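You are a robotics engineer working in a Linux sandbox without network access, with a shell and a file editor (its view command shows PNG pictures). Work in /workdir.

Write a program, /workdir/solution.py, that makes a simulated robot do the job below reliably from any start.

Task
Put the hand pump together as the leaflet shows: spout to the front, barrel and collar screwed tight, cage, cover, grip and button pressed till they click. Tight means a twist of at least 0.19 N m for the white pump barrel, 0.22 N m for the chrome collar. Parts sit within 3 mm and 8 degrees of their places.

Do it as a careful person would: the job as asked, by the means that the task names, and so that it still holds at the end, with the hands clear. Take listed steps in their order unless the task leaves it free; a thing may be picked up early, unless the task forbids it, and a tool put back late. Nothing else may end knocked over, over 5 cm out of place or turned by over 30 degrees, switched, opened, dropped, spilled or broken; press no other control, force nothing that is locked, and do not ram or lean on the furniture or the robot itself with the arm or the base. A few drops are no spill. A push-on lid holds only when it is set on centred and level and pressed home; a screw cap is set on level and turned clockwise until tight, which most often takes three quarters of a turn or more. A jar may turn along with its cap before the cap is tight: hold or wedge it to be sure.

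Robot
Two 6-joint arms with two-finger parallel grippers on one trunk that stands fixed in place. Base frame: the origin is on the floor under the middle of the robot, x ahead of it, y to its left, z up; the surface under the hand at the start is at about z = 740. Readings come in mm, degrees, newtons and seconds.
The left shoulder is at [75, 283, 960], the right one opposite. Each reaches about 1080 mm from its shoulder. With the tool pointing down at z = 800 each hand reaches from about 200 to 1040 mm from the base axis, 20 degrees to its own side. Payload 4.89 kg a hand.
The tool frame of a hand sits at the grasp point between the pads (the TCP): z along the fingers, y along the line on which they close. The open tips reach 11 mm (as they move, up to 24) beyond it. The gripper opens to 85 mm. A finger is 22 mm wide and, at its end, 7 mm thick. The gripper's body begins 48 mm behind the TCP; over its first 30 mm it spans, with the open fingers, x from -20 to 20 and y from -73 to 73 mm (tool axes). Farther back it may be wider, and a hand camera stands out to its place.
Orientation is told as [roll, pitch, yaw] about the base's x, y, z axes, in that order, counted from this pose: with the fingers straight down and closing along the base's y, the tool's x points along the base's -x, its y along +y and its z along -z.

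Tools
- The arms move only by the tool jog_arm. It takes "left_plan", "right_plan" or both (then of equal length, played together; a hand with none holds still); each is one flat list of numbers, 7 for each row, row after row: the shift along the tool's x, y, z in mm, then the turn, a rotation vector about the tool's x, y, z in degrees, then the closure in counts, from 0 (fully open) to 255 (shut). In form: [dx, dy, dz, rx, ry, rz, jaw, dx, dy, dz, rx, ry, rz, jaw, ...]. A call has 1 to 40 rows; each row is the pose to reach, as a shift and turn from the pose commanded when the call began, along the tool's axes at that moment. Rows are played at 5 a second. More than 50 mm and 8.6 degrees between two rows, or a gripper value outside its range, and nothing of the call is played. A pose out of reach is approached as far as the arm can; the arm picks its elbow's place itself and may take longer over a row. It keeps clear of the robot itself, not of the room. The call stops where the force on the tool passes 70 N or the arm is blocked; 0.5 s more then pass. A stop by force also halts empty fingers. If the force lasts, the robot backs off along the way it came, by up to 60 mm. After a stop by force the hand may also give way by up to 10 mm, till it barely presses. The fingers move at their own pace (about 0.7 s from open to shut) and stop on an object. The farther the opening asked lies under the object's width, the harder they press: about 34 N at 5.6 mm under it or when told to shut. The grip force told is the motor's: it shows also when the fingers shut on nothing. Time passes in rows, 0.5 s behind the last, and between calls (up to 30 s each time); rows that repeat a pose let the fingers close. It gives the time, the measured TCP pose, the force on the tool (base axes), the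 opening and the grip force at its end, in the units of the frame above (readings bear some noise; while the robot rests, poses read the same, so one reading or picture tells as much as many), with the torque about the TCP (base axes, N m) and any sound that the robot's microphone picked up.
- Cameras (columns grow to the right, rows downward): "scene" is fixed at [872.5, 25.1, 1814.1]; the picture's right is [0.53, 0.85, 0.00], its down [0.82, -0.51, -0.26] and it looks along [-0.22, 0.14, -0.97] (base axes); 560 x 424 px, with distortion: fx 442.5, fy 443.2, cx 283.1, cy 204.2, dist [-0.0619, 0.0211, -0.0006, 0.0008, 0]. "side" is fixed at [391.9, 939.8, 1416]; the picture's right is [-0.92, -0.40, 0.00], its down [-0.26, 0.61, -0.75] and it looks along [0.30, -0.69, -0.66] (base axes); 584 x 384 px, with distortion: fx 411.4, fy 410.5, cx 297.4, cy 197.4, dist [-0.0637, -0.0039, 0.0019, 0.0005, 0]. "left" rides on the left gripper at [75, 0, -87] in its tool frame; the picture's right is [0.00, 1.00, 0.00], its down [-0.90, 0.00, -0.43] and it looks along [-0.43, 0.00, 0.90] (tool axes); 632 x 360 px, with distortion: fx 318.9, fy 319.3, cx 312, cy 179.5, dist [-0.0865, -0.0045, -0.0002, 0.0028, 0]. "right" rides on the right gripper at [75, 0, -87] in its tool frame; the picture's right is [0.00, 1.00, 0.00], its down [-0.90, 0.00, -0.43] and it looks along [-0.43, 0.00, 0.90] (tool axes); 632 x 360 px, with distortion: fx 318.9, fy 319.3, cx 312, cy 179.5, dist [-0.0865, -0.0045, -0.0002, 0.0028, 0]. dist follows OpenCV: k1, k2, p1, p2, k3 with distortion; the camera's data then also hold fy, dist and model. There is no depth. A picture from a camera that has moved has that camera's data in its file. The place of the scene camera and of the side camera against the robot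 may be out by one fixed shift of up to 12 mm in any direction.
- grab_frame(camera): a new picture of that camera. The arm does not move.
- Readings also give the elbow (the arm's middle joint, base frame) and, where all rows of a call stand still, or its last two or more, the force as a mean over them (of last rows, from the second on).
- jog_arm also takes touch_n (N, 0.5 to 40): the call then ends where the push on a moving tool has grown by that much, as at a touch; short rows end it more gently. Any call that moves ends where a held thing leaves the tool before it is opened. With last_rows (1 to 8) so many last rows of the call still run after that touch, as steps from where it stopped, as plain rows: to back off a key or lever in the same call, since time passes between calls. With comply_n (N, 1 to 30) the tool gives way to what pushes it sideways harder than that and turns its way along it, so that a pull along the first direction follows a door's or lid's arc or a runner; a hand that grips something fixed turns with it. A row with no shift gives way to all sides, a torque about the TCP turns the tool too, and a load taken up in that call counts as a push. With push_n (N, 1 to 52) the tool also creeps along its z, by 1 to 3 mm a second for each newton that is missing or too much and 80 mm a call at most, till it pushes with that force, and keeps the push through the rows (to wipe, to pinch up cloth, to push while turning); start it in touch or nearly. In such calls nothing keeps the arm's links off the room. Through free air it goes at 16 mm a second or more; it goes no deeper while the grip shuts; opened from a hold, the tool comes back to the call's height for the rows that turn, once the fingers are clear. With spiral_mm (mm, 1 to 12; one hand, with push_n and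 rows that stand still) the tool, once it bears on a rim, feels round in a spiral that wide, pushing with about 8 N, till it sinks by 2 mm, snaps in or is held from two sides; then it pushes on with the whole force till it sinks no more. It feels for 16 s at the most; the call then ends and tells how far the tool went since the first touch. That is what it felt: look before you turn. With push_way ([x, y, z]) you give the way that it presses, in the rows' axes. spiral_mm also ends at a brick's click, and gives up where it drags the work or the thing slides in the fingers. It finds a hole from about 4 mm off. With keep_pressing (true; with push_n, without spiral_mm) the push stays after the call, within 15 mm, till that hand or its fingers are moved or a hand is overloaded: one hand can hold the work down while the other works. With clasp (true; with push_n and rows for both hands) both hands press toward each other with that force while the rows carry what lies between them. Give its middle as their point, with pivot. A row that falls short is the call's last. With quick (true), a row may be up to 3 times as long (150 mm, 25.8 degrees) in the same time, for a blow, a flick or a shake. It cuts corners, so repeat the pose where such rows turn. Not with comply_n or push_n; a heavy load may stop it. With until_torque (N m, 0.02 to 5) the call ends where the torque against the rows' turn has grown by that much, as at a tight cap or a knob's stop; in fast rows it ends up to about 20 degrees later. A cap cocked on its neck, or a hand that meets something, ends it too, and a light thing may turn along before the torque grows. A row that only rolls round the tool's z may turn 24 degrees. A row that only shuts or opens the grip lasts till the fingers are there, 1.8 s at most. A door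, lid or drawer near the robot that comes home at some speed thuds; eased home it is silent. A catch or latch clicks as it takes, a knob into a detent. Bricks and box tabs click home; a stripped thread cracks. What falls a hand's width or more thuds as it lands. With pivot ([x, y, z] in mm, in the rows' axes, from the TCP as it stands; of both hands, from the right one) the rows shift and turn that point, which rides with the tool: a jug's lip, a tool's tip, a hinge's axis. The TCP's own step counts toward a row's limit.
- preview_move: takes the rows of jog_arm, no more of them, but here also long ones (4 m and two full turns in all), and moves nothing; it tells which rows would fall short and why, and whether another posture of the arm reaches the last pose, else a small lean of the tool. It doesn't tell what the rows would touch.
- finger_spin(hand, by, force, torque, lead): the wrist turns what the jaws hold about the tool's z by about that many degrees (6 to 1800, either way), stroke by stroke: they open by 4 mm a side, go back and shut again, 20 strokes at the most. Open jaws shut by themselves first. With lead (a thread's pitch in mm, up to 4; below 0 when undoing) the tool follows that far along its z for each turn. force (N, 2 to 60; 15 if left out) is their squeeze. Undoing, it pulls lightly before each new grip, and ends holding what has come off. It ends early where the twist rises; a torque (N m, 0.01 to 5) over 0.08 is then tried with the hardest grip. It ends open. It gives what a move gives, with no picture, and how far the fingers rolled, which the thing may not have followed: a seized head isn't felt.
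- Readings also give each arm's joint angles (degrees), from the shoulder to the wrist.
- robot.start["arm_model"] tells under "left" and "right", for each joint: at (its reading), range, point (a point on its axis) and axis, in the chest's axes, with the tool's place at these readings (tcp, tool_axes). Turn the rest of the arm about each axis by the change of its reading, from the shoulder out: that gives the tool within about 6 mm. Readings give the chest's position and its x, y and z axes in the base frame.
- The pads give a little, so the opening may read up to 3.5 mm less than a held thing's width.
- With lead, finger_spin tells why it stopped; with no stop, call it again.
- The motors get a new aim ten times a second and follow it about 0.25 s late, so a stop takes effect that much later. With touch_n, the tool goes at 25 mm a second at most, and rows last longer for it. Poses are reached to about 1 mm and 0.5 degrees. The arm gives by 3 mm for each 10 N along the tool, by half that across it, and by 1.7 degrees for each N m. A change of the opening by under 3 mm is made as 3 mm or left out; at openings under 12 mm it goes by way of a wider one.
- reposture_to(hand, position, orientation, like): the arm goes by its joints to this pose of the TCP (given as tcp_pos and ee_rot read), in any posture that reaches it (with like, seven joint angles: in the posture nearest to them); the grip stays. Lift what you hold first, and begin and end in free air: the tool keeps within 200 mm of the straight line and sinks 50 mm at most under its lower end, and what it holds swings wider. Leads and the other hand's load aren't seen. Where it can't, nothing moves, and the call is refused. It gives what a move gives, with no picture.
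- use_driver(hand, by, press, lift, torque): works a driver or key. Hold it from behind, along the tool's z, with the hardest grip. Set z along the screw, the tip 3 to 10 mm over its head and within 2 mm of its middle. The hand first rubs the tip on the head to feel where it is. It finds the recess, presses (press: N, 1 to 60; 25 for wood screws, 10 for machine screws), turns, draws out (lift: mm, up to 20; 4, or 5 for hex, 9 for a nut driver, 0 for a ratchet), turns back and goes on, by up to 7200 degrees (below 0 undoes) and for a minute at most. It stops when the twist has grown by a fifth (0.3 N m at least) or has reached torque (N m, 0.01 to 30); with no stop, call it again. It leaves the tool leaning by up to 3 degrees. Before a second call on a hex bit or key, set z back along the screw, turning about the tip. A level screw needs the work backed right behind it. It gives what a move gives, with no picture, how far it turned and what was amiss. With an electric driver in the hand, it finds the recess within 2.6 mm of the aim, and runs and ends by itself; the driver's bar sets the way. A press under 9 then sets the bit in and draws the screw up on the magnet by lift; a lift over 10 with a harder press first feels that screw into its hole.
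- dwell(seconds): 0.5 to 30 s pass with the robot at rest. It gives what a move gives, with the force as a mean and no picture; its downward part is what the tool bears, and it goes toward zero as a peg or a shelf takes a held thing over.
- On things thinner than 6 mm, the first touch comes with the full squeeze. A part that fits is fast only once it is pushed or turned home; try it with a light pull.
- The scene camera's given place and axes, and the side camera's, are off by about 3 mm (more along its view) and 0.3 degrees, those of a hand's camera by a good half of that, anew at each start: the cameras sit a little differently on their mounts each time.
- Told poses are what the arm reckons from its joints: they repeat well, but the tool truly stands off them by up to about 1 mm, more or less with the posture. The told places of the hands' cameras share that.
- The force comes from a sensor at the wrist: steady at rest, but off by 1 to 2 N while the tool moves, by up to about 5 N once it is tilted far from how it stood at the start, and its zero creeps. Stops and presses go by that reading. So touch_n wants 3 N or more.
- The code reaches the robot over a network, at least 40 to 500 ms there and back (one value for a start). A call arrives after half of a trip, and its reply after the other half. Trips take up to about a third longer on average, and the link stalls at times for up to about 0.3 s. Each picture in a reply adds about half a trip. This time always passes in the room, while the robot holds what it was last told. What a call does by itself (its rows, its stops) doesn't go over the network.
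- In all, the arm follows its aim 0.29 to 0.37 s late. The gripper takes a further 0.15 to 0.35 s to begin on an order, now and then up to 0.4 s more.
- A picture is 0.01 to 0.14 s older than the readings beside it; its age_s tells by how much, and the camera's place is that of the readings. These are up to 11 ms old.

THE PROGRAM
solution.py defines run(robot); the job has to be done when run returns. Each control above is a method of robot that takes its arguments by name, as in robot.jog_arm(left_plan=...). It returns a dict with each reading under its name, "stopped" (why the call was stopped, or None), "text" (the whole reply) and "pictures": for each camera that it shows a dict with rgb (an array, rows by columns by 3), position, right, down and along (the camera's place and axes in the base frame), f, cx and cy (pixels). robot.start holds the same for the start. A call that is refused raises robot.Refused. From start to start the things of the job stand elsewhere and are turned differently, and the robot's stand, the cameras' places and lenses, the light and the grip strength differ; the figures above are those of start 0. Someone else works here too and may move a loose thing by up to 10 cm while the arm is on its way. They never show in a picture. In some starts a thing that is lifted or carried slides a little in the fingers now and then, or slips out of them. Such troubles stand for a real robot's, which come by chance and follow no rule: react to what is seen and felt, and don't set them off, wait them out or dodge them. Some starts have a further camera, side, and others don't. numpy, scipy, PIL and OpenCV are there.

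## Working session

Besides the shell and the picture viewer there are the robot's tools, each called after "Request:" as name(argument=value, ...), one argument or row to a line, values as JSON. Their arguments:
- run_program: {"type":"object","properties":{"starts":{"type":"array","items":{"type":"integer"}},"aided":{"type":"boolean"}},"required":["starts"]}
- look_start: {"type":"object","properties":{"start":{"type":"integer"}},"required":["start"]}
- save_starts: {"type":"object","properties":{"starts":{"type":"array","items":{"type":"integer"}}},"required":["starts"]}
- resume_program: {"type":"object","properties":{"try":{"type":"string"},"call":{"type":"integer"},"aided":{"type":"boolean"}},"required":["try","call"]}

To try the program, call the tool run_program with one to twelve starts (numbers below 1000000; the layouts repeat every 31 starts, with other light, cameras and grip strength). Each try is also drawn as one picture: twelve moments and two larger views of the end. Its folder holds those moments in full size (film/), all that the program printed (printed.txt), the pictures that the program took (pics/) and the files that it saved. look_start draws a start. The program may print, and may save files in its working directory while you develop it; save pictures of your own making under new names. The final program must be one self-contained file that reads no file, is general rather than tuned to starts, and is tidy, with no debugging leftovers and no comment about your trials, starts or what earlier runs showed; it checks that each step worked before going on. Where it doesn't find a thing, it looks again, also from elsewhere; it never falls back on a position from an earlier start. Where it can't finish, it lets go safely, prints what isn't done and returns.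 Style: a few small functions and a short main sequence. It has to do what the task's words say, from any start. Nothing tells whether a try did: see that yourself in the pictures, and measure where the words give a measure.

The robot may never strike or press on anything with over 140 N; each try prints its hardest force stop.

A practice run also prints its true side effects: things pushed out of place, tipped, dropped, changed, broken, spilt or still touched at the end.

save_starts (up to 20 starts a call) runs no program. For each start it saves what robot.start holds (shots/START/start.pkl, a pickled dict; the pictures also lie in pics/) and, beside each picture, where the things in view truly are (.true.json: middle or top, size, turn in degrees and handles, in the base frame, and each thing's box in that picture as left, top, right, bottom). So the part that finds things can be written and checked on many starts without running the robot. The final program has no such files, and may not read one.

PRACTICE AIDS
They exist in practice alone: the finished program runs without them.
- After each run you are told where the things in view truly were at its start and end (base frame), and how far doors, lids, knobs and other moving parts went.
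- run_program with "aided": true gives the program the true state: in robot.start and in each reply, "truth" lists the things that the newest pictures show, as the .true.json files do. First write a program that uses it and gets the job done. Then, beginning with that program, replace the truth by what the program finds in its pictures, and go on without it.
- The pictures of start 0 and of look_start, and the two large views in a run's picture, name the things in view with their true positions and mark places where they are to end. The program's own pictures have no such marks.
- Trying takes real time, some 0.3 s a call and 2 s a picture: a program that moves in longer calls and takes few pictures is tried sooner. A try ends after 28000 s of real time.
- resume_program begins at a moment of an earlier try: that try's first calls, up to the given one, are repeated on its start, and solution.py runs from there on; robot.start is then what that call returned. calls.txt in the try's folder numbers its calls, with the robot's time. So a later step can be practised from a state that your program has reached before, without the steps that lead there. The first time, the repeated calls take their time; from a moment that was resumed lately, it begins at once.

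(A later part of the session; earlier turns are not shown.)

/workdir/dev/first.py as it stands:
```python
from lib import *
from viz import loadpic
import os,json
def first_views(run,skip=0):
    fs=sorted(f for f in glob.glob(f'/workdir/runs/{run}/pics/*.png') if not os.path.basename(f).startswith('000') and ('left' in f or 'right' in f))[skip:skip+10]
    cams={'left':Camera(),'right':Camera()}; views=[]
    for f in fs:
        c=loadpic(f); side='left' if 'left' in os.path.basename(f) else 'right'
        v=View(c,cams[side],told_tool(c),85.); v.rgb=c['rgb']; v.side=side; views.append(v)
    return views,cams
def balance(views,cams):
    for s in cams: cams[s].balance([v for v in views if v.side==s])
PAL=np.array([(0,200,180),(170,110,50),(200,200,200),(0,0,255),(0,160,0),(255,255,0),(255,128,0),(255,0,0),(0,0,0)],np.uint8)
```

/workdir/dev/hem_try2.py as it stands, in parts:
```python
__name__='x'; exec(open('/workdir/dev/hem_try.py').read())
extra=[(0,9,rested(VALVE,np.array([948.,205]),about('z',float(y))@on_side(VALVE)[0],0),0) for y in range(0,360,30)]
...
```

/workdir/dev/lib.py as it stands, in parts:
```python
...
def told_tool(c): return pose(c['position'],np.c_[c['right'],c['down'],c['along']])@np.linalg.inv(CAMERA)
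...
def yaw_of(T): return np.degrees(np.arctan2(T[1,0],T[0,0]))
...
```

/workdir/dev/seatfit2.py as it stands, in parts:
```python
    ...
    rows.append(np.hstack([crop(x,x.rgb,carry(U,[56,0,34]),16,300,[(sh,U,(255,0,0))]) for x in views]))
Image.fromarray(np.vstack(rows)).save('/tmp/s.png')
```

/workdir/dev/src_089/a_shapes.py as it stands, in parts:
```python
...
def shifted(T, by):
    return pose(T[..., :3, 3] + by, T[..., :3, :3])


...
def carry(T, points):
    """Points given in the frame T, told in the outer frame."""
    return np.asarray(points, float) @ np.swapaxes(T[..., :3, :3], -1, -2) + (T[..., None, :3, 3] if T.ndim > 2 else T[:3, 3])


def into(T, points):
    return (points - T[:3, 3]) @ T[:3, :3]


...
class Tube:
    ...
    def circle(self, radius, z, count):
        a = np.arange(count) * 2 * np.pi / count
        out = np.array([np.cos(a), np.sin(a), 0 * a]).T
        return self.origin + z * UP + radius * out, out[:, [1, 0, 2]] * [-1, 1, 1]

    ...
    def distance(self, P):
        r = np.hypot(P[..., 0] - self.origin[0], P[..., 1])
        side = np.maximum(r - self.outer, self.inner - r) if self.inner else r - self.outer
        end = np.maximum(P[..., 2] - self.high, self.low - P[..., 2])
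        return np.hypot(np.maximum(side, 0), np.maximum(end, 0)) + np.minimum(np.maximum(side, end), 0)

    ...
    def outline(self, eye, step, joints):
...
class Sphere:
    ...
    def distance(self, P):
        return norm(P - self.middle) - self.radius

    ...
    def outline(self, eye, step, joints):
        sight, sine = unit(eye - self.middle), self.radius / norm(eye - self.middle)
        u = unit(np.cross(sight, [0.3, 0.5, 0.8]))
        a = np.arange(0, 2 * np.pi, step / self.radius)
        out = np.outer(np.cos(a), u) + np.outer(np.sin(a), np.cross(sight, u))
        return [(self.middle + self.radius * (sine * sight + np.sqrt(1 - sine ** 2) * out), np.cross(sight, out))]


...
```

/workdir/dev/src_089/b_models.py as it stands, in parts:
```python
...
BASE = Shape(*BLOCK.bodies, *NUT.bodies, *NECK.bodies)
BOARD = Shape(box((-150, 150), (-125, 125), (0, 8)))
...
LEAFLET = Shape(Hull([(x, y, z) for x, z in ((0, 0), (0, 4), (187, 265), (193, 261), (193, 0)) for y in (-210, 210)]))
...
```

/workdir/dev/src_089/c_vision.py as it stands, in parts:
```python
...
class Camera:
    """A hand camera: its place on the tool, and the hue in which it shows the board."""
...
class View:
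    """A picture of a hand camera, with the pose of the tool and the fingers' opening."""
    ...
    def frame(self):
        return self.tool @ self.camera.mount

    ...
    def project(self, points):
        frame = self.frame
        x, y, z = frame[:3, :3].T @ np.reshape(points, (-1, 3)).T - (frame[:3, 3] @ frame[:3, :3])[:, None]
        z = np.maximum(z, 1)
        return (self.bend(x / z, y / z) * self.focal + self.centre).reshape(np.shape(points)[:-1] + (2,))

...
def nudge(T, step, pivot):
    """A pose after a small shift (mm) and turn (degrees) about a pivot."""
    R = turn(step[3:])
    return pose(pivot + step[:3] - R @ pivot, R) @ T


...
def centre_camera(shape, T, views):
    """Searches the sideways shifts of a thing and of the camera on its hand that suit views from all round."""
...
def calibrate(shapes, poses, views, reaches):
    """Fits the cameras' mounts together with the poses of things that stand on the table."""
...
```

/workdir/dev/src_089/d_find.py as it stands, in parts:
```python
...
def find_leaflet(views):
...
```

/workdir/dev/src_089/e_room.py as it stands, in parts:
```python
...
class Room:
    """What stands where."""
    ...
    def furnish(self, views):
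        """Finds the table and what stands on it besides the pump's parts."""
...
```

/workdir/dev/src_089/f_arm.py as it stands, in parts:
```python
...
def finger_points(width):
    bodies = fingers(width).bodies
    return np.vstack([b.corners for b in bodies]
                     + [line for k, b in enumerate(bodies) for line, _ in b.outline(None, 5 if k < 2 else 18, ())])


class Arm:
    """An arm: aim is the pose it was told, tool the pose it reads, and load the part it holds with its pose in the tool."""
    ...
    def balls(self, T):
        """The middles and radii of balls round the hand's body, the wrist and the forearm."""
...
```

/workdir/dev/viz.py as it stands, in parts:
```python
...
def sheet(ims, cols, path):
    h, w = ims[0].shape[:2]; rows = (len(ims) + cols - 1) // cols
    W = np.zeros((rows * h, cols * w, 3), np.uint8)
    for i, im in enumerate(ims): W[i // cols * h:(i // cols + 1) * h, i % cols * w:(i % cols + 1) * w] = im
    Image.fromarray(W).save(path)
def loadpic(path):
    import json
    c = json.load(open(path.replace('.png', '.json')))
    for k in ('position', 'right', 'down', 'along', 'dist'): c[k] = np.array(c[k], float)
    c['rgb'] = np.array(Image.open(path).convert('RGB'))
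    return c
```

View /workdir/runs/089_start2100/film.png

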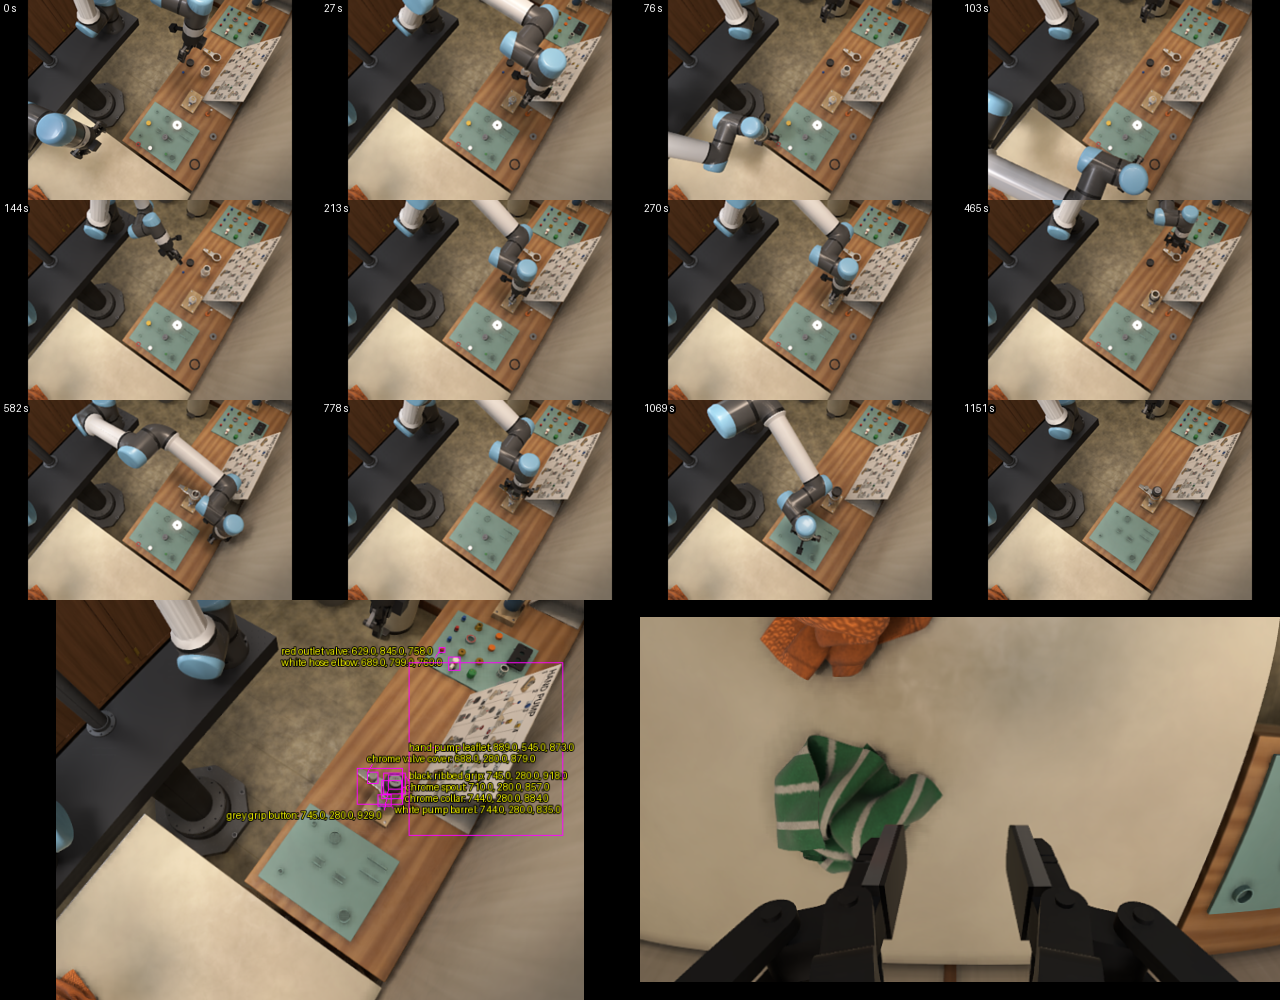

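```bash
cd /workdir && sed -n 195,262p runs/089_start2100/calls.txt | awk '{printf "%s:%s:%s ", $1,$2,$4}'; echo; cat > /tmp/f.py <<'EOF'
import sys; sys.path.insert(0,'/workdir/dev')
from first import *
run='089_start2100'
ims=[]
for f in sorted(glob.glob(f'/workdir/runs/{run}/pics/*.png')):
    n=int(os.path.basename(f)[:3])
    if 200<=n<=266:
        c=loadpic(f); T=told_tool(c); print(n,T[:3,3],T[:3,2],T[:3,0]); im=cv2.resize(c['rgb'],(421,240)); cv2.putText(im,str(n),(5,20),0,.7,(255,255,0),2); ims.append(im)
sheet(ims,3,'/tmp/s.png')
EOF
python3 /tmp/f.py; cat src/f_arm.py; grep -n "LEAFLET" src/b_models.py
```

```text
195:473.0:grab_frame 196:479.3:jog_arm 197:479.4:grab_frame 198:480.6:jog_arm 199:482.7:jog_arm 200:484.6:jog_arm 201:485.5:jog_arm 202:487.0:jog_arm 203:493.4:jog_arm 204:493.5:grab_frame 205:494.9:jog_arm 206:498.9:jog_arm 207:500.7:jog_arm 208:502.0:jog_arm 209:504.4:jog_arm 210:505.4:jog_arm 211:509.5:jog_arm 212:510.8:jog_arm 213:512.0:jog_arm 214:514.2:jog_arm 215:514.3:grab_frame 216:518.8:jog_arm 217:518.9:grab_frame 218:524.0:jog_arm 219:527.1:jog_arm 220:527.1:grab_frame 221:533.0:jog_arm 222:533.1:grab_frame 223:534.3:jog_arm 224:536.4:jog_arm 225:537.9:jog_arm 226:538.8:jog_arm 227:540.3:jog_arm 228:543.9:jog_arm 229:544.0:grab_frame 230:545.4:jog_arm 231:550.4:jog_arm 232:551.7:jog_arm 233:553.0:jog_arm 234:554.4:jog_arm 235:555.5:jog_arm 236:557.6:jog_arm 237:558.7:jog_arm 238:561.5:jog_arm 239:561.6:grab_frame 240:566.0:jog_arm 241:566.1:grab_frame 242:571.2:jog_arm 243:573.9:jog_arm 244:574.0:grab_frame 245:580.3:jog_arm 246:580.4:grab_frame 247:581.6:jog_arm 248:583.7:jog_arm 249:585.8:jog_arm 250:586.7:jog_arm 251:588.2:jog_arm 252:594.9:jog_arm 253:594.9:grab_frame 254:596.3:jog_arm 255:600.8:jog_arm 256:602.1:jog_arm 257:603.4:jog_arm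 258:604.9:jog_arm 259:606.0:jog_arm 260:610.2:jog_arm 261:611.5:jog_arm 262:613.0:jog_arm 
203 [740.02 300.37 936.59] [ 0.34  0.1  -0.94] [-0.94  0.04 -0.33]
223 [687.6  607.23 827.64] [-0.  0. -1.] [-0.87 -0.5   0.  ]
226 [687.95 606.99 828.01] [ 0. -0. -1.] [-0.  1. -0.]
229 [688.47 606.85 828.27] [-0.   -0.01 -1.  ] [ 0.87 -0.5  -0.  ]
231 [721.63 605.24 819.92] [-0.  0. -1.] [-0.9  -0.44  0.  ]
239 [742.42 279.44 932.09] [ 0. -0. -1.] [-0.86 -0.51 -0.  ]
250 [852.97 267.01 858.58] [-0.  0. -1.] [-1. -0.  0.]
252 [854.25 267.21 859.52] [ 0. -0. -1.] [ 0.5   0.87 -0.  ]
256 [853.24 266.77 859.91] [-0.  0. -1.] [ 0.5  -0.87 -0.  ]
258 [854.61 268.18 886.63] [-0. -0. -1.] [-1.  0.  0.]
265 [742.75 279.74 998.57] [-0. -0. -1.] [-1.   -0.01  0.  ]


# ---------------------------------------------------------------- the arms

OPEN, UPPER_ARM, FOREARM = 85.0, 425.0, 392.2
HAND = np.array([(0, 0, -88, 44), (0, 0, -135, 45), (0, 0, -185, 48), (75, 0, -87, 32), (45, 0, -112, 32)], float)


@functools.cache
def finger_points(width):
    bodies = fingers(width).bodies
    return np.vstack([b.corners for b in bodies]
                     + [line for k, b in enumerate(bodies) for line, _ in b.outline(None, 5 if k < 2 else 18, ())])


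class Arm:
    """An arm: aim is the pose it was told, tool the pose it reads, and load the part it holds with its pose in the tool."""

    def __init__(self, robot, side, room):
        self.robot, self.side, self.room, self.camera = robot, side, room, Camera()
        self.sign = 1 if side == "left" else -1
        self.pan = np.array([60.0, 420.0 * self.sign, robot.start["chest position"][2]])
        self.rest = pose([520, 540 * self.sign, 1060], DOWN)
        self.opening, self.load, self.clicked, self.other, self.stays = OPEN, None, False, None, False
        self.read(robot.start)
        self.aim = self.tool

    def read(self, reply):
        rotation = Rotation.from_euler("xyz", reply[self.side + "_ee_rot"], degrees=True).as_matrix()
        self.tool = pose(reply[self.side + "_tcp_pos"], rotation @ DOWN)
        self.width, self.stopped = reply[self.side + "_grip_width"], reply["stopped"] or ""
        self.squeeze, self.twist = reply[self.side + "_grasp_force"], reply[self.side + "_ft_torque"][2]
        self.holds = self.width > 2 and self.squeeze > 3
        heard = reply["text"].partition("heard:")[2].partition("\n")[0]
        self.clicked |= "snap" in heard or "click" in heard
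        self.room.catches += heard.count("snap") + heard.count("click") - heard.count("pop")

    def order(self, control, **arguments):
        try:
            self.read(control(**arguments))
        except self.robot.Refused as refusal:
            raise Trouble(f"the robot refused: {refusal}") from None

    def wrist(self, position, axis):
        """The direction from which the last joint counts, and the places of the wrist's three joints."""
        last = position - 242 * axis
        x, y = np.moveaxis((last - self.pan)[..., :2], -1, 0)
        heading = np.arctan2(y, x) + self.sign * np.arcsin(np.minimum(134 / np.hypot(x, y), 1))
        side = np.stack([-np.sin(heading), np.cos(heading), 0 * heading], -1)
        zero = unit(np.cross(side, axis))
        return zero, np.stack([last, last + 99.7 * zero, last + 99.7 * zero + 134 * self.sign * side], -2)

    def spin(self, T):
        """The angle of the last joint."""
        zero = self.wrist(T[..., :3, 3], T[..., :3, 2])[0]
        return np.degrees(np.arctan2(-np.sum(zero * T[..., :3, 1], -1), np.sum(zero * T[..., :3, 0], -1)))

    def reach(self, T):
        """How much reach is left at a pose; below 0 if the arm can't get there."""
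        left = UPPER_ARM + FOREARM - 5 - norm(self.wrist(T[..., :3, 3], T[..., :3, 2])[1][..., 2, :] - self.pan)
        return np.where((abs(self.spin(T)) < 169) & (tilt(T) > 123), left, -1)

    def balls(self, T):
        """The middles and radii of balls round the hand's body, the wrist and the forearm."""
        joints = self.wrist(T[..., :3, 3], T[..., :3, 2])[1]
        back, far = unit(self.pan - joints[..., 2:, :]), norm(self.pan - joints[..., 2:, :])[..., None]
        cosine = np.clip((far ** 2 + FOREARM ** 2 - UPPER_ARM ** 2) / (2 * FOREARM * far), -1, 1)
        way = cosine * back + np.sqrt(1 - cosine ** 2) * unit(UP - back * back[..., 2:])
        forearm = joints[..., 2:, :] + np.arange(0, 211, 70)[:, None] * way
        return np.concatenate([carry(T, HAND[:, :3]), joints[..., :2, :], forearm], -2), np.r_[HAND[:, 3], 55, 55, [72] * 4]

    def clearance(self, T, width, without=(), horizon=8):
        """How far the arm and its load stay from the room at a stack of poses."""
        points = finger_points(round(width))
        if self.load:
            part, held = self.load
            points, without = np.vstack([points, carry(held, part.shape.skin[0][:120])]), [part]
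        middles, radii = self.balls(T)
        body = self.room.distance(middles, radii.max() + horizon, without) - radii
        return np.minimum(self.room.distance(carry(T, points), horizon, without).min(-1), body.min(-1))

    def overhead(self, T):
        """Whether the open fingers are higher than the loose parts round them, at a stack of poses."""
        return carry(T, finger_points(OPEN))[..., 2].min(1) > self.room.skyline(T[:, :2, 3]) + 6

    def leg(self, a, b, fineness=1):
        """Poses a row apart from a to b, with the last joint turning the way that its range allows."""
        def between(t):
            position, axis = (np.outer(1 - t, a[:3, k]) + np.outer(t, b[:3, k]) for k in (3, 2))
            axis, spin = unit(axis), np.radians(np.interp(t, (0, 1), (self.spin(a), self.spin(b))))[:, None]
            zero = self.wrist(position, axis)[0]
            x = np.cos(spin) * zero + np.sin(spin) * np.cross(axis, zero)
            return pose(position, np.stack([x, np.cross(axis, x), axis], -1))

        rough = Rotation.from_matrix(between(np.linspace(0, 1, 13))[:, :3, :3])
        turned = 12 * np.degrees((rough[1:] * rough[:-1].inv()).magnitude().max())
        stride = 46 if not self.load else 9 if self.load[0] is BALL else 18
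        rows = int(max(norm(b[:3, 3] - a[:3, 3]) / stride, turned / 7.8)) + 1
        return between(np.linspace(0, 1, rows * fineness + 1)[1:])

    def raised(self, T, height, pull):
        """A pose lifted to a height and drawn in toward the shoulder, as far as asked or as its reach needs."""
        inward = unit((self.pan - T[:3, 3]) * [1, 1, 0])
        options = shifted(T, UP * max(height - T[2, 3], 0) + np.outer(np.arange(pull, 300, 10), inward))
        return options[np.argmax(self.reach(options) > 3)]

    def route(self, goal, width):
        """The shortest way to a pose that keeps off the room: up, across and down."""
        hang = carry(self.load[1], self.load[0].shape.corners)[:, 2].max() if self.load else 0
        heights = TABLE + max(hang, 24) + np.arange(65 if self.load else 115, 330, 25)
        near = norm(goal[:2, 3] - self.aim[:2, 3]) < 45
        best, least = None, np.inf
        for back, height, pull in itertools.product((0, 70), [0] * bool(near) + list(heights), (0, 90)):
            if back and best:
                break
            out, over = backed(self.aim, back), backed(goal, back)
            keys = [self.aim, out, self.raised(out, height, pull), self.raised(over, height, pull), over, goal]
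            legs = [(a, b) for a, b in itertools.pairwise(keys) if not np.allclose(a, b)] or [(goal, goal)]
            path = np.concatenate([self.leg(a, b, 2 if self.load else 3) for a, b in legs])
            if len(path) < least and self.reach(path[3:]).min(initial=0) >= 0:
                gaps = self.clearance(path, width, horizon=16)
                cost = len(path) + np.sum(np.maximum(15 - gaps, 0) ** 2) / 6
                if cost < least and gaps.min() > min(gaps[0], 1.5) - 0.5:
                    best, least = legs, cost
        if best is None:
            raise Trouble(f"there is no free way for the {self.side} arm")
        path = np.concatenate([rows for a, b in best for rows in (self.leg(a, b), b[None])] + [goal[None]])
        return self.lowered(path, width) if self.load else path

    def lowered(self, path, width):
        """A way made to run as low as the room allows, so that the load can't fall far."""
        (part, held), keys = self.load, np.concatenate([self.aim[None], path])
        spare = carry(keys @ held, part.shape.corners)[..., 2].min(1) - TABLE - 45
        sinks = np.minimum.outer(spare.clip(0), np.arange(0, 200, 10))
        options = shifted(keys[:, None], -sinks[..., None] * UP)
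        free = (self.clearance(options, width, horizon=20) > 19) & (self.reach(options) > 0)
        lowest = keys[:, 2, 3] - np.max(sinks * np.cumprod(free, 1), 1)
        lowest[[0, -1]] = keys[[0, -1], 2, 3]
        heights = np.max(lowest - 2 * norm(keys[:, None, :2, 3] - keys[:, :2, 3]), 1)
        keys = shifted(keys, np.outer(np.minimum(heights - keys[:, 2, 3], 0), UP))
        low = np.concatenate([self.leg(a, b) for a, b in itertools.pairwise(keys) if not np.allclose(a, b)] + [path[-2:]])
        gaps = [self.clearance(way, width, horizon=12).min() for way in (low, path)]
        return low if gaps[0] >= gaps[1] - 0.5 else path

    def play(self, path, **options):
        """Runs through poses until they end or the robot stops."""
        while len(path):
            steps = np.linalg.inv(self.aim) @ path[:40]
            turns = Rotation.from_matrix(steps[:, :3, :3]).as_rotvec(degrees=True)
            count = max(1, np.argmin(np.append((norm(turns) < 170) & (norm(np.diff(turns, axis=0, prepend=0)) < 8.5), False)))
            rows = np.c_[steps[:count, :3, 3], turns[:count], np.full(count, np.clip((85.3 - self.opening) / 0.335, 0, 255))]
            self.order(self.robot.jog_arm, **{self.side + "_plan": rows.ravel().tolist()}, **options)
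            self.follow(path[count - 1])
            if self.load and ("left the tool" in self.stopped or not self.holds):
                part, held = self.load
                self.room.parts[part], self.load = self.tool @ held, None
                if self.room.standoff(part) == np.inf:
                    self.room.drop(part)
                raise Trouble(f"the {part.name} slipped out of the fingers")
            path = path[:0] if self.stopped else path[count:]

    def follow(self, goal):
        """Keeps track of the pose that the arm was told, which its readings only scatter round."""
        if "row's line" in self.stopped:
            way = unit(goal[:3, 3] - self.aim[:3, 3])
            goal = pose(self.aim[:3, 3] + way * (way @ (self.tool[:3, 3] - self.aim[:3, 3])), goal[:3, :3])
        off = departure(self.tool, goal)
        adrift = norm(off[:3]) > 2 or norm(off[3:]) > 2 or "now the measured" in self.stopped
        self.aim = self.tool if adrift else nudge(goal, off * (0 if self.stopped else 0.25), goal[:3, 3])

    def travel(self, goal, opening=None):
        """Goes to a pose through free air, once the other arm is out of the way, unless that is to stay."""
        if goal is not self.rest and not self.other.stays and norm(self.other.aim[:3, 3] - self.other.rest[:3, 3]) > 10:
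            self.other.travel(self.other.rest)
        path = self.route(goal, self.width if opening is None else opening)
        self.opening = self.opening if opening is None else opening
        self.play(path)
        if self.stopped or norm(self.tool[:3, 3] - goal[:3, 3]) > 5:
            raise Trouble(f"the {self.side} arm did not get where it should: {self.stopped}")

    def slide(self, goal, touch=None, step=9.0):
        """Goes straight to a pose; with a touch force it feels its way, and slowly at the end."""
        way = departure(goal, self.aim)
        length = max(norm(way[:3]), 0.1)
        stride = min(15 if self.load else 30, 7 * length / (norm(way[3:]) + 0.1))
        marks = np.r_[0:8:2.5, 10:length:step] if touch else np.r_[0, 0:length:stride]
        path = np.array([nudge(self.aim, way * (1 - mark / length), self.aim[:3, 3]) for mark in marks[marks < length][::-1]])
        self.play(path, **({"touch_n": touch} if touch else {}))

    def feel(self, goal, least, touch=5, step=3.5):
        """Feels its way toward a pose; a touch more than the least distance short of it is made sure of."""
        for _ in range(3):
            before = self.tool
            self.slide(goal, touch, step)
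            if norm(self.tool[:3, 3] - goal[:3, 3]) < least or norm(self.tool[:3, 3] - before[:3, 3]) < 1.5:
                break

    def grip(self, opening):
        self.opening = opening
        self.play(self.aim[None])

    def take(self, opening):
        """Shuts the fingers and waits for them to come to rest, which takes a while on rubber."""
        for _ in range(7):
            width, squeeze = self.width, self.squeeze
            self.grip(opening)
            if abs(self.width - width) < 0.5 and abs(self.squeeze - squeeze) < 2.5:
                break

    def look(self):
        picture = self.robot.grab_frame(camera=self.side)["pictures"][self.side]
        return self.room.hide(View(picture, self.camera, self.tool, self.width))
71:LEAFLET = Shape(Hull([(x, y, z) for x, z in ((0, 0), (0, 4), (187, 265), (193, 261), (193, 0)) for y in (-210, 210)]))
```

View /tmp/s.png

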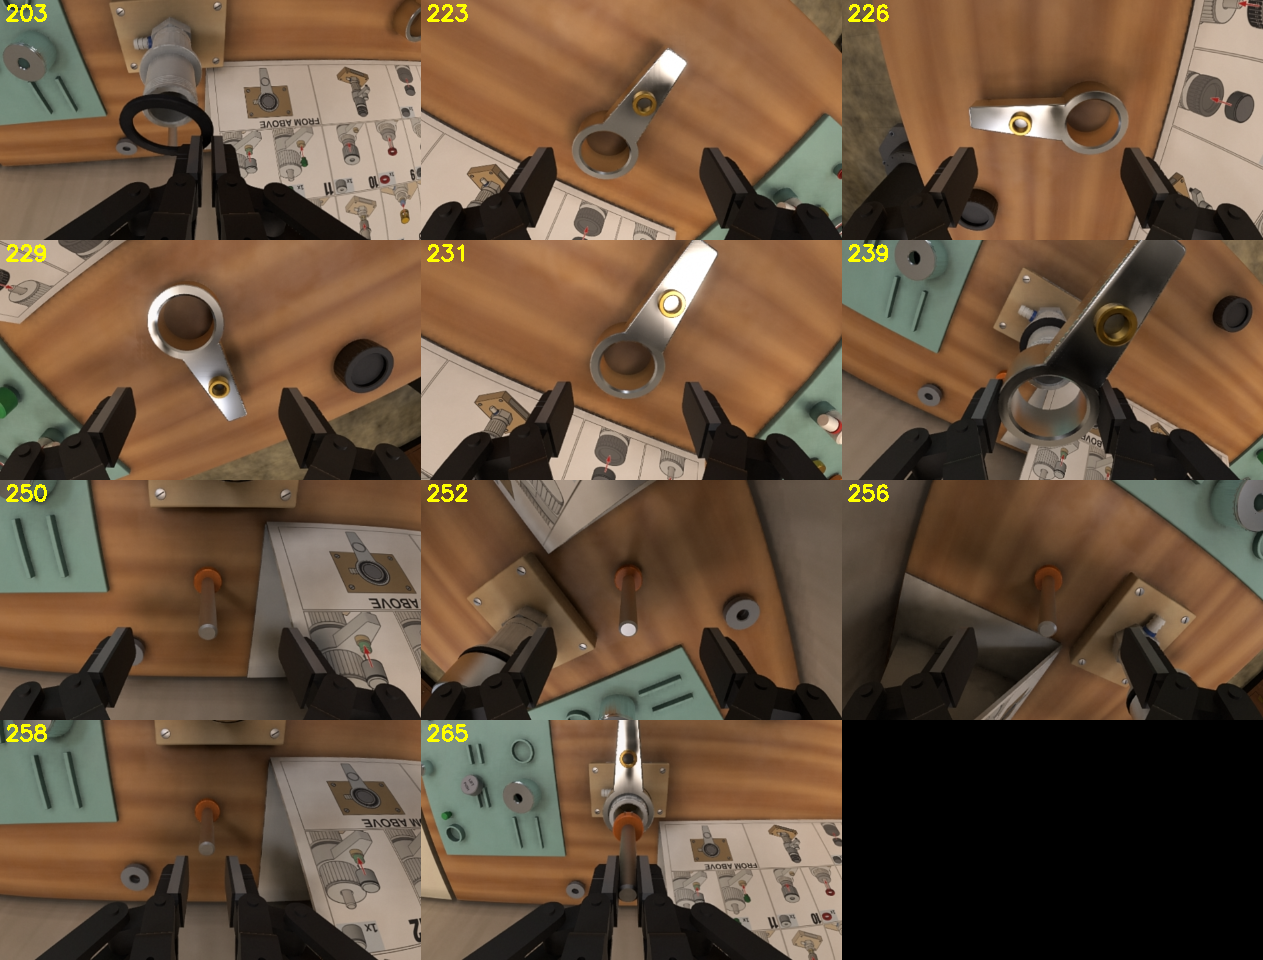

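```bash
cd /workdir && cat > /tmp/g.py <<'EOF'
import sys; sys.path.insert(0,'/workdir/dev')
from first import *
run='089_start2100'
views,cams=first_views(run); balance(views,cams)
L=find_leaflet(views)
mid=carry(L,[96,0,0]); L2=shifted(nudge(L,np.r_[0,0,0,0,0,4.0],mid),np.array([0,18.,0]))
ims=[]
for n in (203,231,239,250,252,265):
    f=glob.glob(f'/workdir/runs/{run}/pics/{n}_left.png')[0]
    c=loadpic(f); v=View(c,cams['left'],told_tool(c),85.); im=c['rgb'].copy()
    for T,col in ((L,(255,0,0)),(L2,(0,255,0))):
        P,_=LEAFLET.outline(into(T,v.frame[:3,3]),3.); P=carry(T,P); P=P[into(v.frame,P)[:,2]>20]
        for u,w in v.project(P):
            if abs(u)<2000 and abs(w)<2000: cv2.circle(im,(int(u),int(w)),1,col,-1)
    cv2.putText(im,str(n),(5,20),0,.7,(255,255,0),2); ims.append(im)
sheet(ims,2,'/tmp/s.png')
EOF
python3 /tmp/g.py; cat src/g_plan.py | sed -n 1,200p | grep -n "def vantage" -A32
```

```text
8:def vantage(arm, point, part, views=(), back=70):
9-    """A tool pose from which the camera sees a point well, and otherwise than the views so far; None if there is none."""
10-    options = grid(range(0, 360, 15), (0, 12, 24, 36, 46), back + np.array([0, 30, 50, 70]))
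11-    R = turn(np.outer(options[:, 1], np.cross(unit((point - arm.pan) * [1, 1, 0]), UP))) @ about("z", options[:, 0]) @ DOWN
12-    T = pose(point - options[:, 2:] * R[:, :, 2], R)
13-    eyes = carry(T, CAMERA[None, :3, 3])[:, 0]
14-    cost = abs(arm.spin(T) - arm.spin(arm.aim)) / 120 + abs(arm.spin(T)) / 300 + options[:, 1] / 30 + options[:, 2] / 50
15-    cost += np.maximum(angle(eyes - point, UP) - 35, 0) / 10 + 4 * ~arm.overhead(T)
16-    for view in views:
17-        cost += np.maximum(43 - angle(eyes - point, view.frame[:3, 3] - point), 0) / 6
18-    sights = point + np.linspace(0.15, 0.8, 14)[:, None, None] * (eyes - point)
19-    cost += np.maximum(12 - arm.room.distance(sights, 12, [part]).min(0), 0) / 4
20-    cost[(arm.reach(T) < 8) | (arm.clearance(T, OPEN, horizon=20) < 18)] = np.inf
21-    return T[cost.argmin()] if cost.min() < np.inf else None
22-
23-
24-def grasp_poses(part, lean, height, aside, deep):
25-    """Tool poses in a part's frame that take its axis at a height, so far beside the pads' middle and behind their tips."""
26-    R = about("y", lean) @ DOWN
27-    return pose(np.outer(height, UP) - aside[:, None] * R[:, :, 0] + (deep - tip_reach(part.width))[:, None] * R[:, :, 2], R)
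28-
29-
30-def wall_grasps():
31-    """The soft gasket is pinched by its wall with a corner of the pads, since their whole width could wedge in it."""
32-    lean = np.array([-20.0, 20, -30, 30])
33-    side, none = np.sign(lean), np.zeros(4)
34-    G = shifted(grasp_poses(GASKET, lean, none + GASKET.tips, -11 * side, none), np.c_[4 * side, none + GASKET_WALL, none])
35-    return G, 1 - abs(lean) / 200
36-
37-
38-def fitting_grasps(part):
39-    """The grasps along its axis with which a part goes onto the pump, and their merits."""
40-    if part is GASKET:
```

View /tmp/s.png

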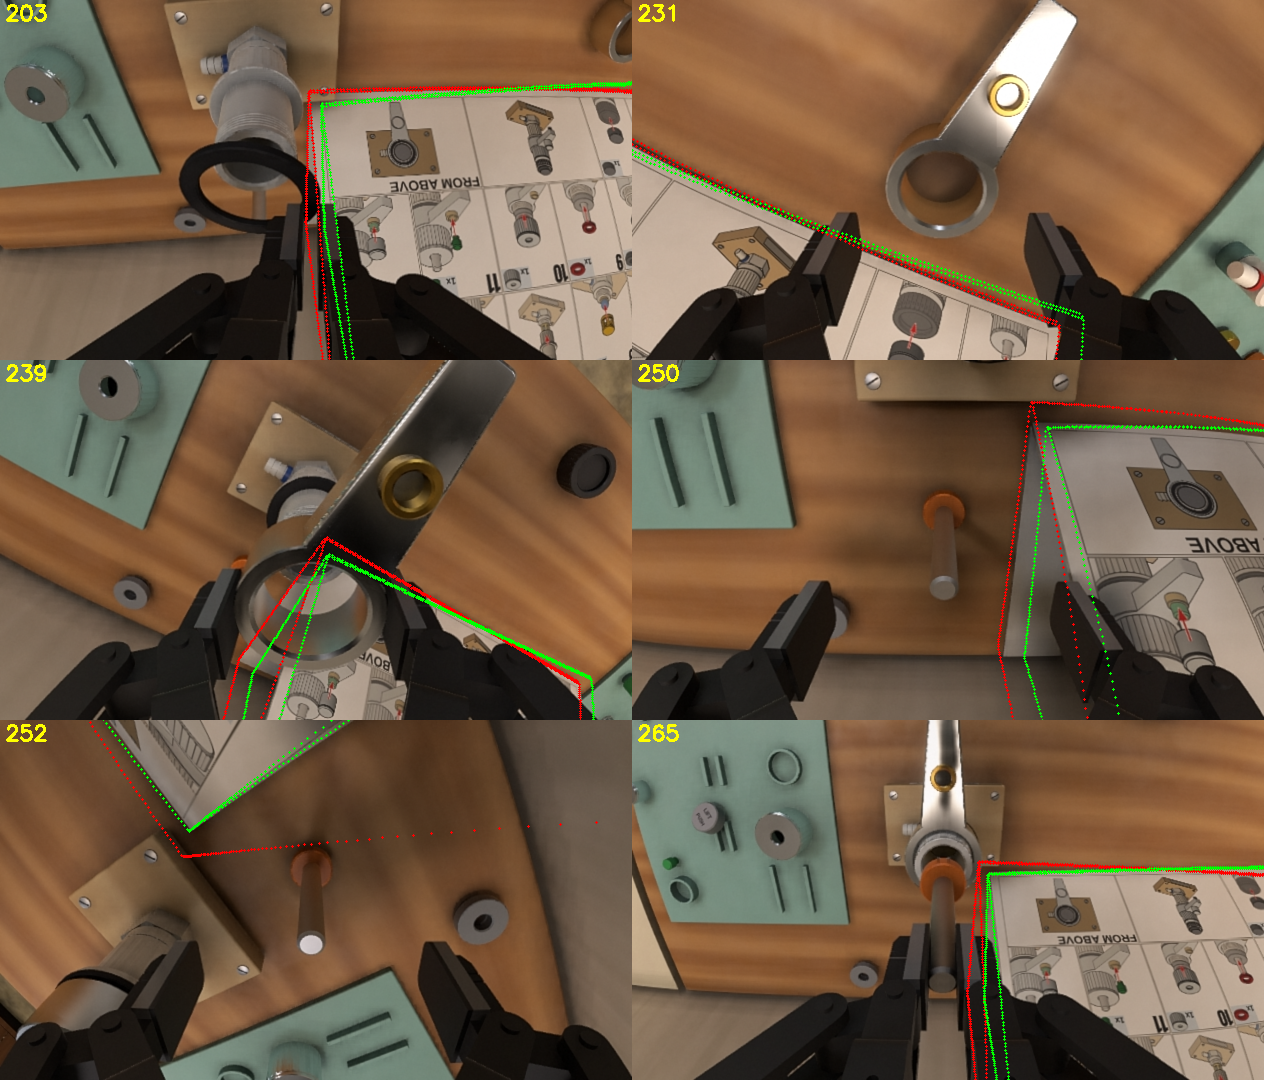

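```bash
cd /workdir && cat > /tmp/h.py <<'EOF'
import sys; sys.path.insert(0,'/workdir/dev')
from first import *
run='089_start2100'
fs=sorted(os.path.basename(f) for f in glob.glob(f'/workdir/runs/{run}/pics/*.png')); print(fs[3:40])
for skip in (0,):
    views,cams=first_views(run,skip); balance(views,cams); L=find_leaflet(views); print(L[:3,3],yaw_of(L))
k=[i for i,f in enumerate([f for f in fs if not f.startswith('000')]) if 'right' in f]; print(k[:20])
for skip in (k[4+5],k[4+6]):
    try:
        views,cams=first_views(run,skip); print([v.side[0] for v in views]); balance(views,cams); L2=find_leaflet(views); print(skip,L2[:3,3],yaw_of(L2))
    except Exception as e: print(e)
class R: start={'chest position':[0,0,960],'left_ee_rot':[0,0,0],'left_tcp_pos':[600,300,1000],'left_grip_width':85,'stopped':None,'left_grasp_force':0,'left_ft_torque':[0,0,0],'text':''}
room=Room(); room.fixtures=[(LEAFLET,L)]
arm=Arm(R,'left',room)
for n in (203,223,226,229,231,239,250,252,256,258,265):
    c=loadpic(f'/workdir/runs/{run}/pics/{n}_left.png'); T=told_tool(c)
    m,r=arm.balls(T[None]); print(n,'fingers',LEAFLET.distance(into(L,carry(T,finger_points(85)))).min().round(1),'balls',(LEAFLET.distance(into(L,m[0]))-r).round(0))
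print(m[0])
EOF
python3 /tmp/h.py; grep -n "def fingers" -A22 src/*.py; cat runs/089_start2100/pics/250_left.json
```

```text
['000_side.png', '003_right.png', '006_right.png', '008_right.png', '010_right.png', '014_left.png', '016_left.png', '019_left.png', '021_left.png', '023_left.png', '026_left.png', '029_left.png', '031_left.png', '034_left.png', '037_left.png', '039_left.png', '042_left.png', '046_right.png', '049_right.png', '051_right.png', '054_right.png', '056_right.png', '059_right.png', '062_right.png', '064_right.png', '066_right.png', '069_right.png', '073_left.png', '075_left.png', '077_left.png', '080_left.png', '082_left.png', '084_left.png', '087_left.png', '089_left.png', '092_left.png', '094_left.png']
[789.45 529.13 740.  ] -1.515126627461045
[0, 1, 2, 3, 16, 17, 18, 19, 20, 21, 22, 23, 24, 25]
['r', 'r', 'r', 'r', 'r', 'l', 'l', 'l', 'l', 'l']
21 [789.71 528.85 740.  ] -1.5304819496169868
['r', 'r', 'r', 'r', 'l', 'l', 'l', 'l', 'l', 'l']
22 [789.53 529.   740.  ] -1.540021628814875
203 fingers 128.0 balls [175. 213. 250. 229. 233. 290. 347. 331. 401. 471. 541.]
223 fingers 97.9 balls [140. 166. 192. 204. 197. 218. 289. 326. 390. 454. 518.]
226 fingers 85.9 balls [140. 167. 193. 153. 167. 219. 289. 327. 391. 455. 519.]
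229 fingers 99.0 balls [140. 166. 192.  98. 134. 218. 289. 326. 390. 454. 518.]
231 fingers 67.7 balls [108. 134. 160. 173. 166. 186. 258. 293. 357. 422. 486.]
239 fingers 107.0 balls [150. 176. 202. 213. 207. 229. 310. 294. 363. 431. 499.]
250 fingers 0.0 balls [ 17.  43.  69.  89.  79.  95. 176. 160. 227. 294. 361.]
252 fingers 28.8 balls [ 16.  43.  69.  -1.  25.  95. 176. 159. 227. 294. 361.]
256 fingers -0.9 balls [ 17.  44.  70.  83.  57.  96. 177. 160. 227. 295. 362.]
258 fingers 10.1 balls [ 32.  58.  84. 104.  94. 110. 191. 175. 241. 307. 373.]
265 fingers 164.3 balls [188. 214. 240. 260. 251. 266. 348. 333. 397. 462. 527.]
[[ 742.89  279.79 1086.57]
 [ 742.97  279.82 1133.58]
 [ 743.05  279.85 1183.58]
 [ 667.9   279.3  1085.7 ]
 [ 697.94  279.51 1110.65]
 [ 743.14  279.89 1240.58]
 [ 643.45  280.78 1240.74]
 [ 644.64  414.77 1240.74]
 [ 576.62  415.38 1257.23]
 [ 508.59  415.99 1273.72]
 [ 440.56  416.6  1290.2 ]]
src/b_models.py:79:def fingers(width):
src/b_models.py-80-    """The fingers and their links in the tool frame."""
src/b_models.py-81-    pad = [(11, 0, 0), (11, 7.5, 0), (11, 0, 38), (11, 7.5, 38)]
src/b_models.py-82-    back = [(8, 7, 6), (8, 10.5, 14), (8, 7, 38), (8, 13, 38)]
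src/b_models.py-83-    link = [(19.5, 1, 39), (19.5, 12, 39), (14, 29, 46), (14, 31, 55), (19.5, 31, 90),
src/b_models.py-84-            (19.5, 7 - width / 2, 90), (14, 68 - width / 2, 97)]
src/b_models.py-85-    return Shape(*[Hull([(i * x, side * (width / 2 + y), tip_reach(width) - behind) for x, y, behind in piece for i in (-1, 1)])
src/b_models.py-86-                   for piece in (pad, back, link) for side in (-1, 1)])
{"position": [778.0, 266.5, 945.6], "right": [-0.0036, 1.0, 0.0027], "down": [0.9029, 0.0021, 0.43], "along": [0.43, 0.004, -0.9028], "f": 318.9, "cx": 312.0, "cy": 179.5, "fy": 319.3, "dist": [-0.0865, -0.0045, -0.0002, 0.0028, 0], "model": "radial", "age_s": 0.014}
```

View /workdir/runs/089_start2100/pics/250_left.png

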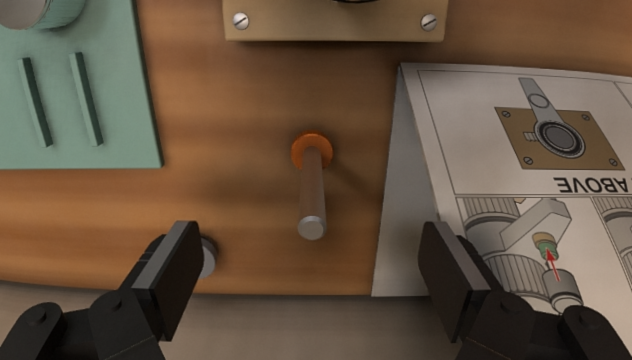

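```bash
cd /workdir && cat >> dev/first.py <<'EOF'
def bearings(run):
    """replays get_bearings on a run's pictures: room and the views of both surveys"""
    fs=sorted(f for f in glob.glob(f'/workdir/runs/{run}/pics/*.png') if not os.path.basename(f).startswith('000') and ('left' in os.path.basename(f) or 'right' in os.path.basename(f)))[:34]
    groups=[list(g) for _,g in itertools.groupby(fs,key=lambda f:'left' in os.path.basename(f))]
    cams={'left':Camera(),'right':Camera()}
    def mk(fs):
        out=[]
        for f in fs:
            c=loadpic(f); side='left' if 'left' in os.path.basename(f) else 'right'
            v=View(c,cams[side],told_tool(c),85.); v.rgb=c['rgb']; v.side=side; out.append(v)
        return out
    s1=mk(groups[0]+groups[1][:6]); balance(s1,cams); room=Room(); room.furnish(s1); first=room.leaflet
    for side,fs,shape,T in (('left',groups[1][6:],BASE,room.base),('right',groups[2][:-4],BOARD,room.board)):
        vs=mk(fs); U,=calibrate([shape],[centre_camera(shape,T,vs)],vs,(4,3,2,2,2))
        if side=='left': room.base=U
    s2=mk(groups[2][-4:]+groups[3][:6]); balance(s2,cams); room.furnish(s2)
    return room,s1,s2,first
EOF
cat > /tmp/i.py <<'EOF'
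import sys; sys.path.insert(0,'/workdir/dev')
from first import *
room,s1,s2,first=bearings('089_start2100')
print(first[:3,3],yaw_of(first),room.leaflet[:3,3],yaw_of(room.leaflet),room.base[:3,3])
ims=[]
for v in s2[4:]:
    im=v.rgb.copy()
    for T,col in ((first,(0,255,0)),(room.leaflet,(255,0,0))):
        P,_=LEAFLET.outline(into(T,v.frame[:3,3]),3.); P=carry(T,P); P=P[into(v.frame,P)[:,2]>20]
        for u,w in v.project(P):
            if abs(u)<2000 and abs(w)<2000: cv2.circle(im,(int(u),int(w)),1,col,-1)
    ims+=[cv2.resize(im,(421,240)),cv2.resize(PAL[v.seen],(421,240),interpolation=0)]
sheet(ims,4,'/tmp/s.png')
EOF
python3 /tmp/i.py
```

```text
[789.45 529.13 740.  ] -1.515126627461045 [791.63 528.71 740.  ] -1.5208232595492277 [742.86 279.58 740.  ]
```

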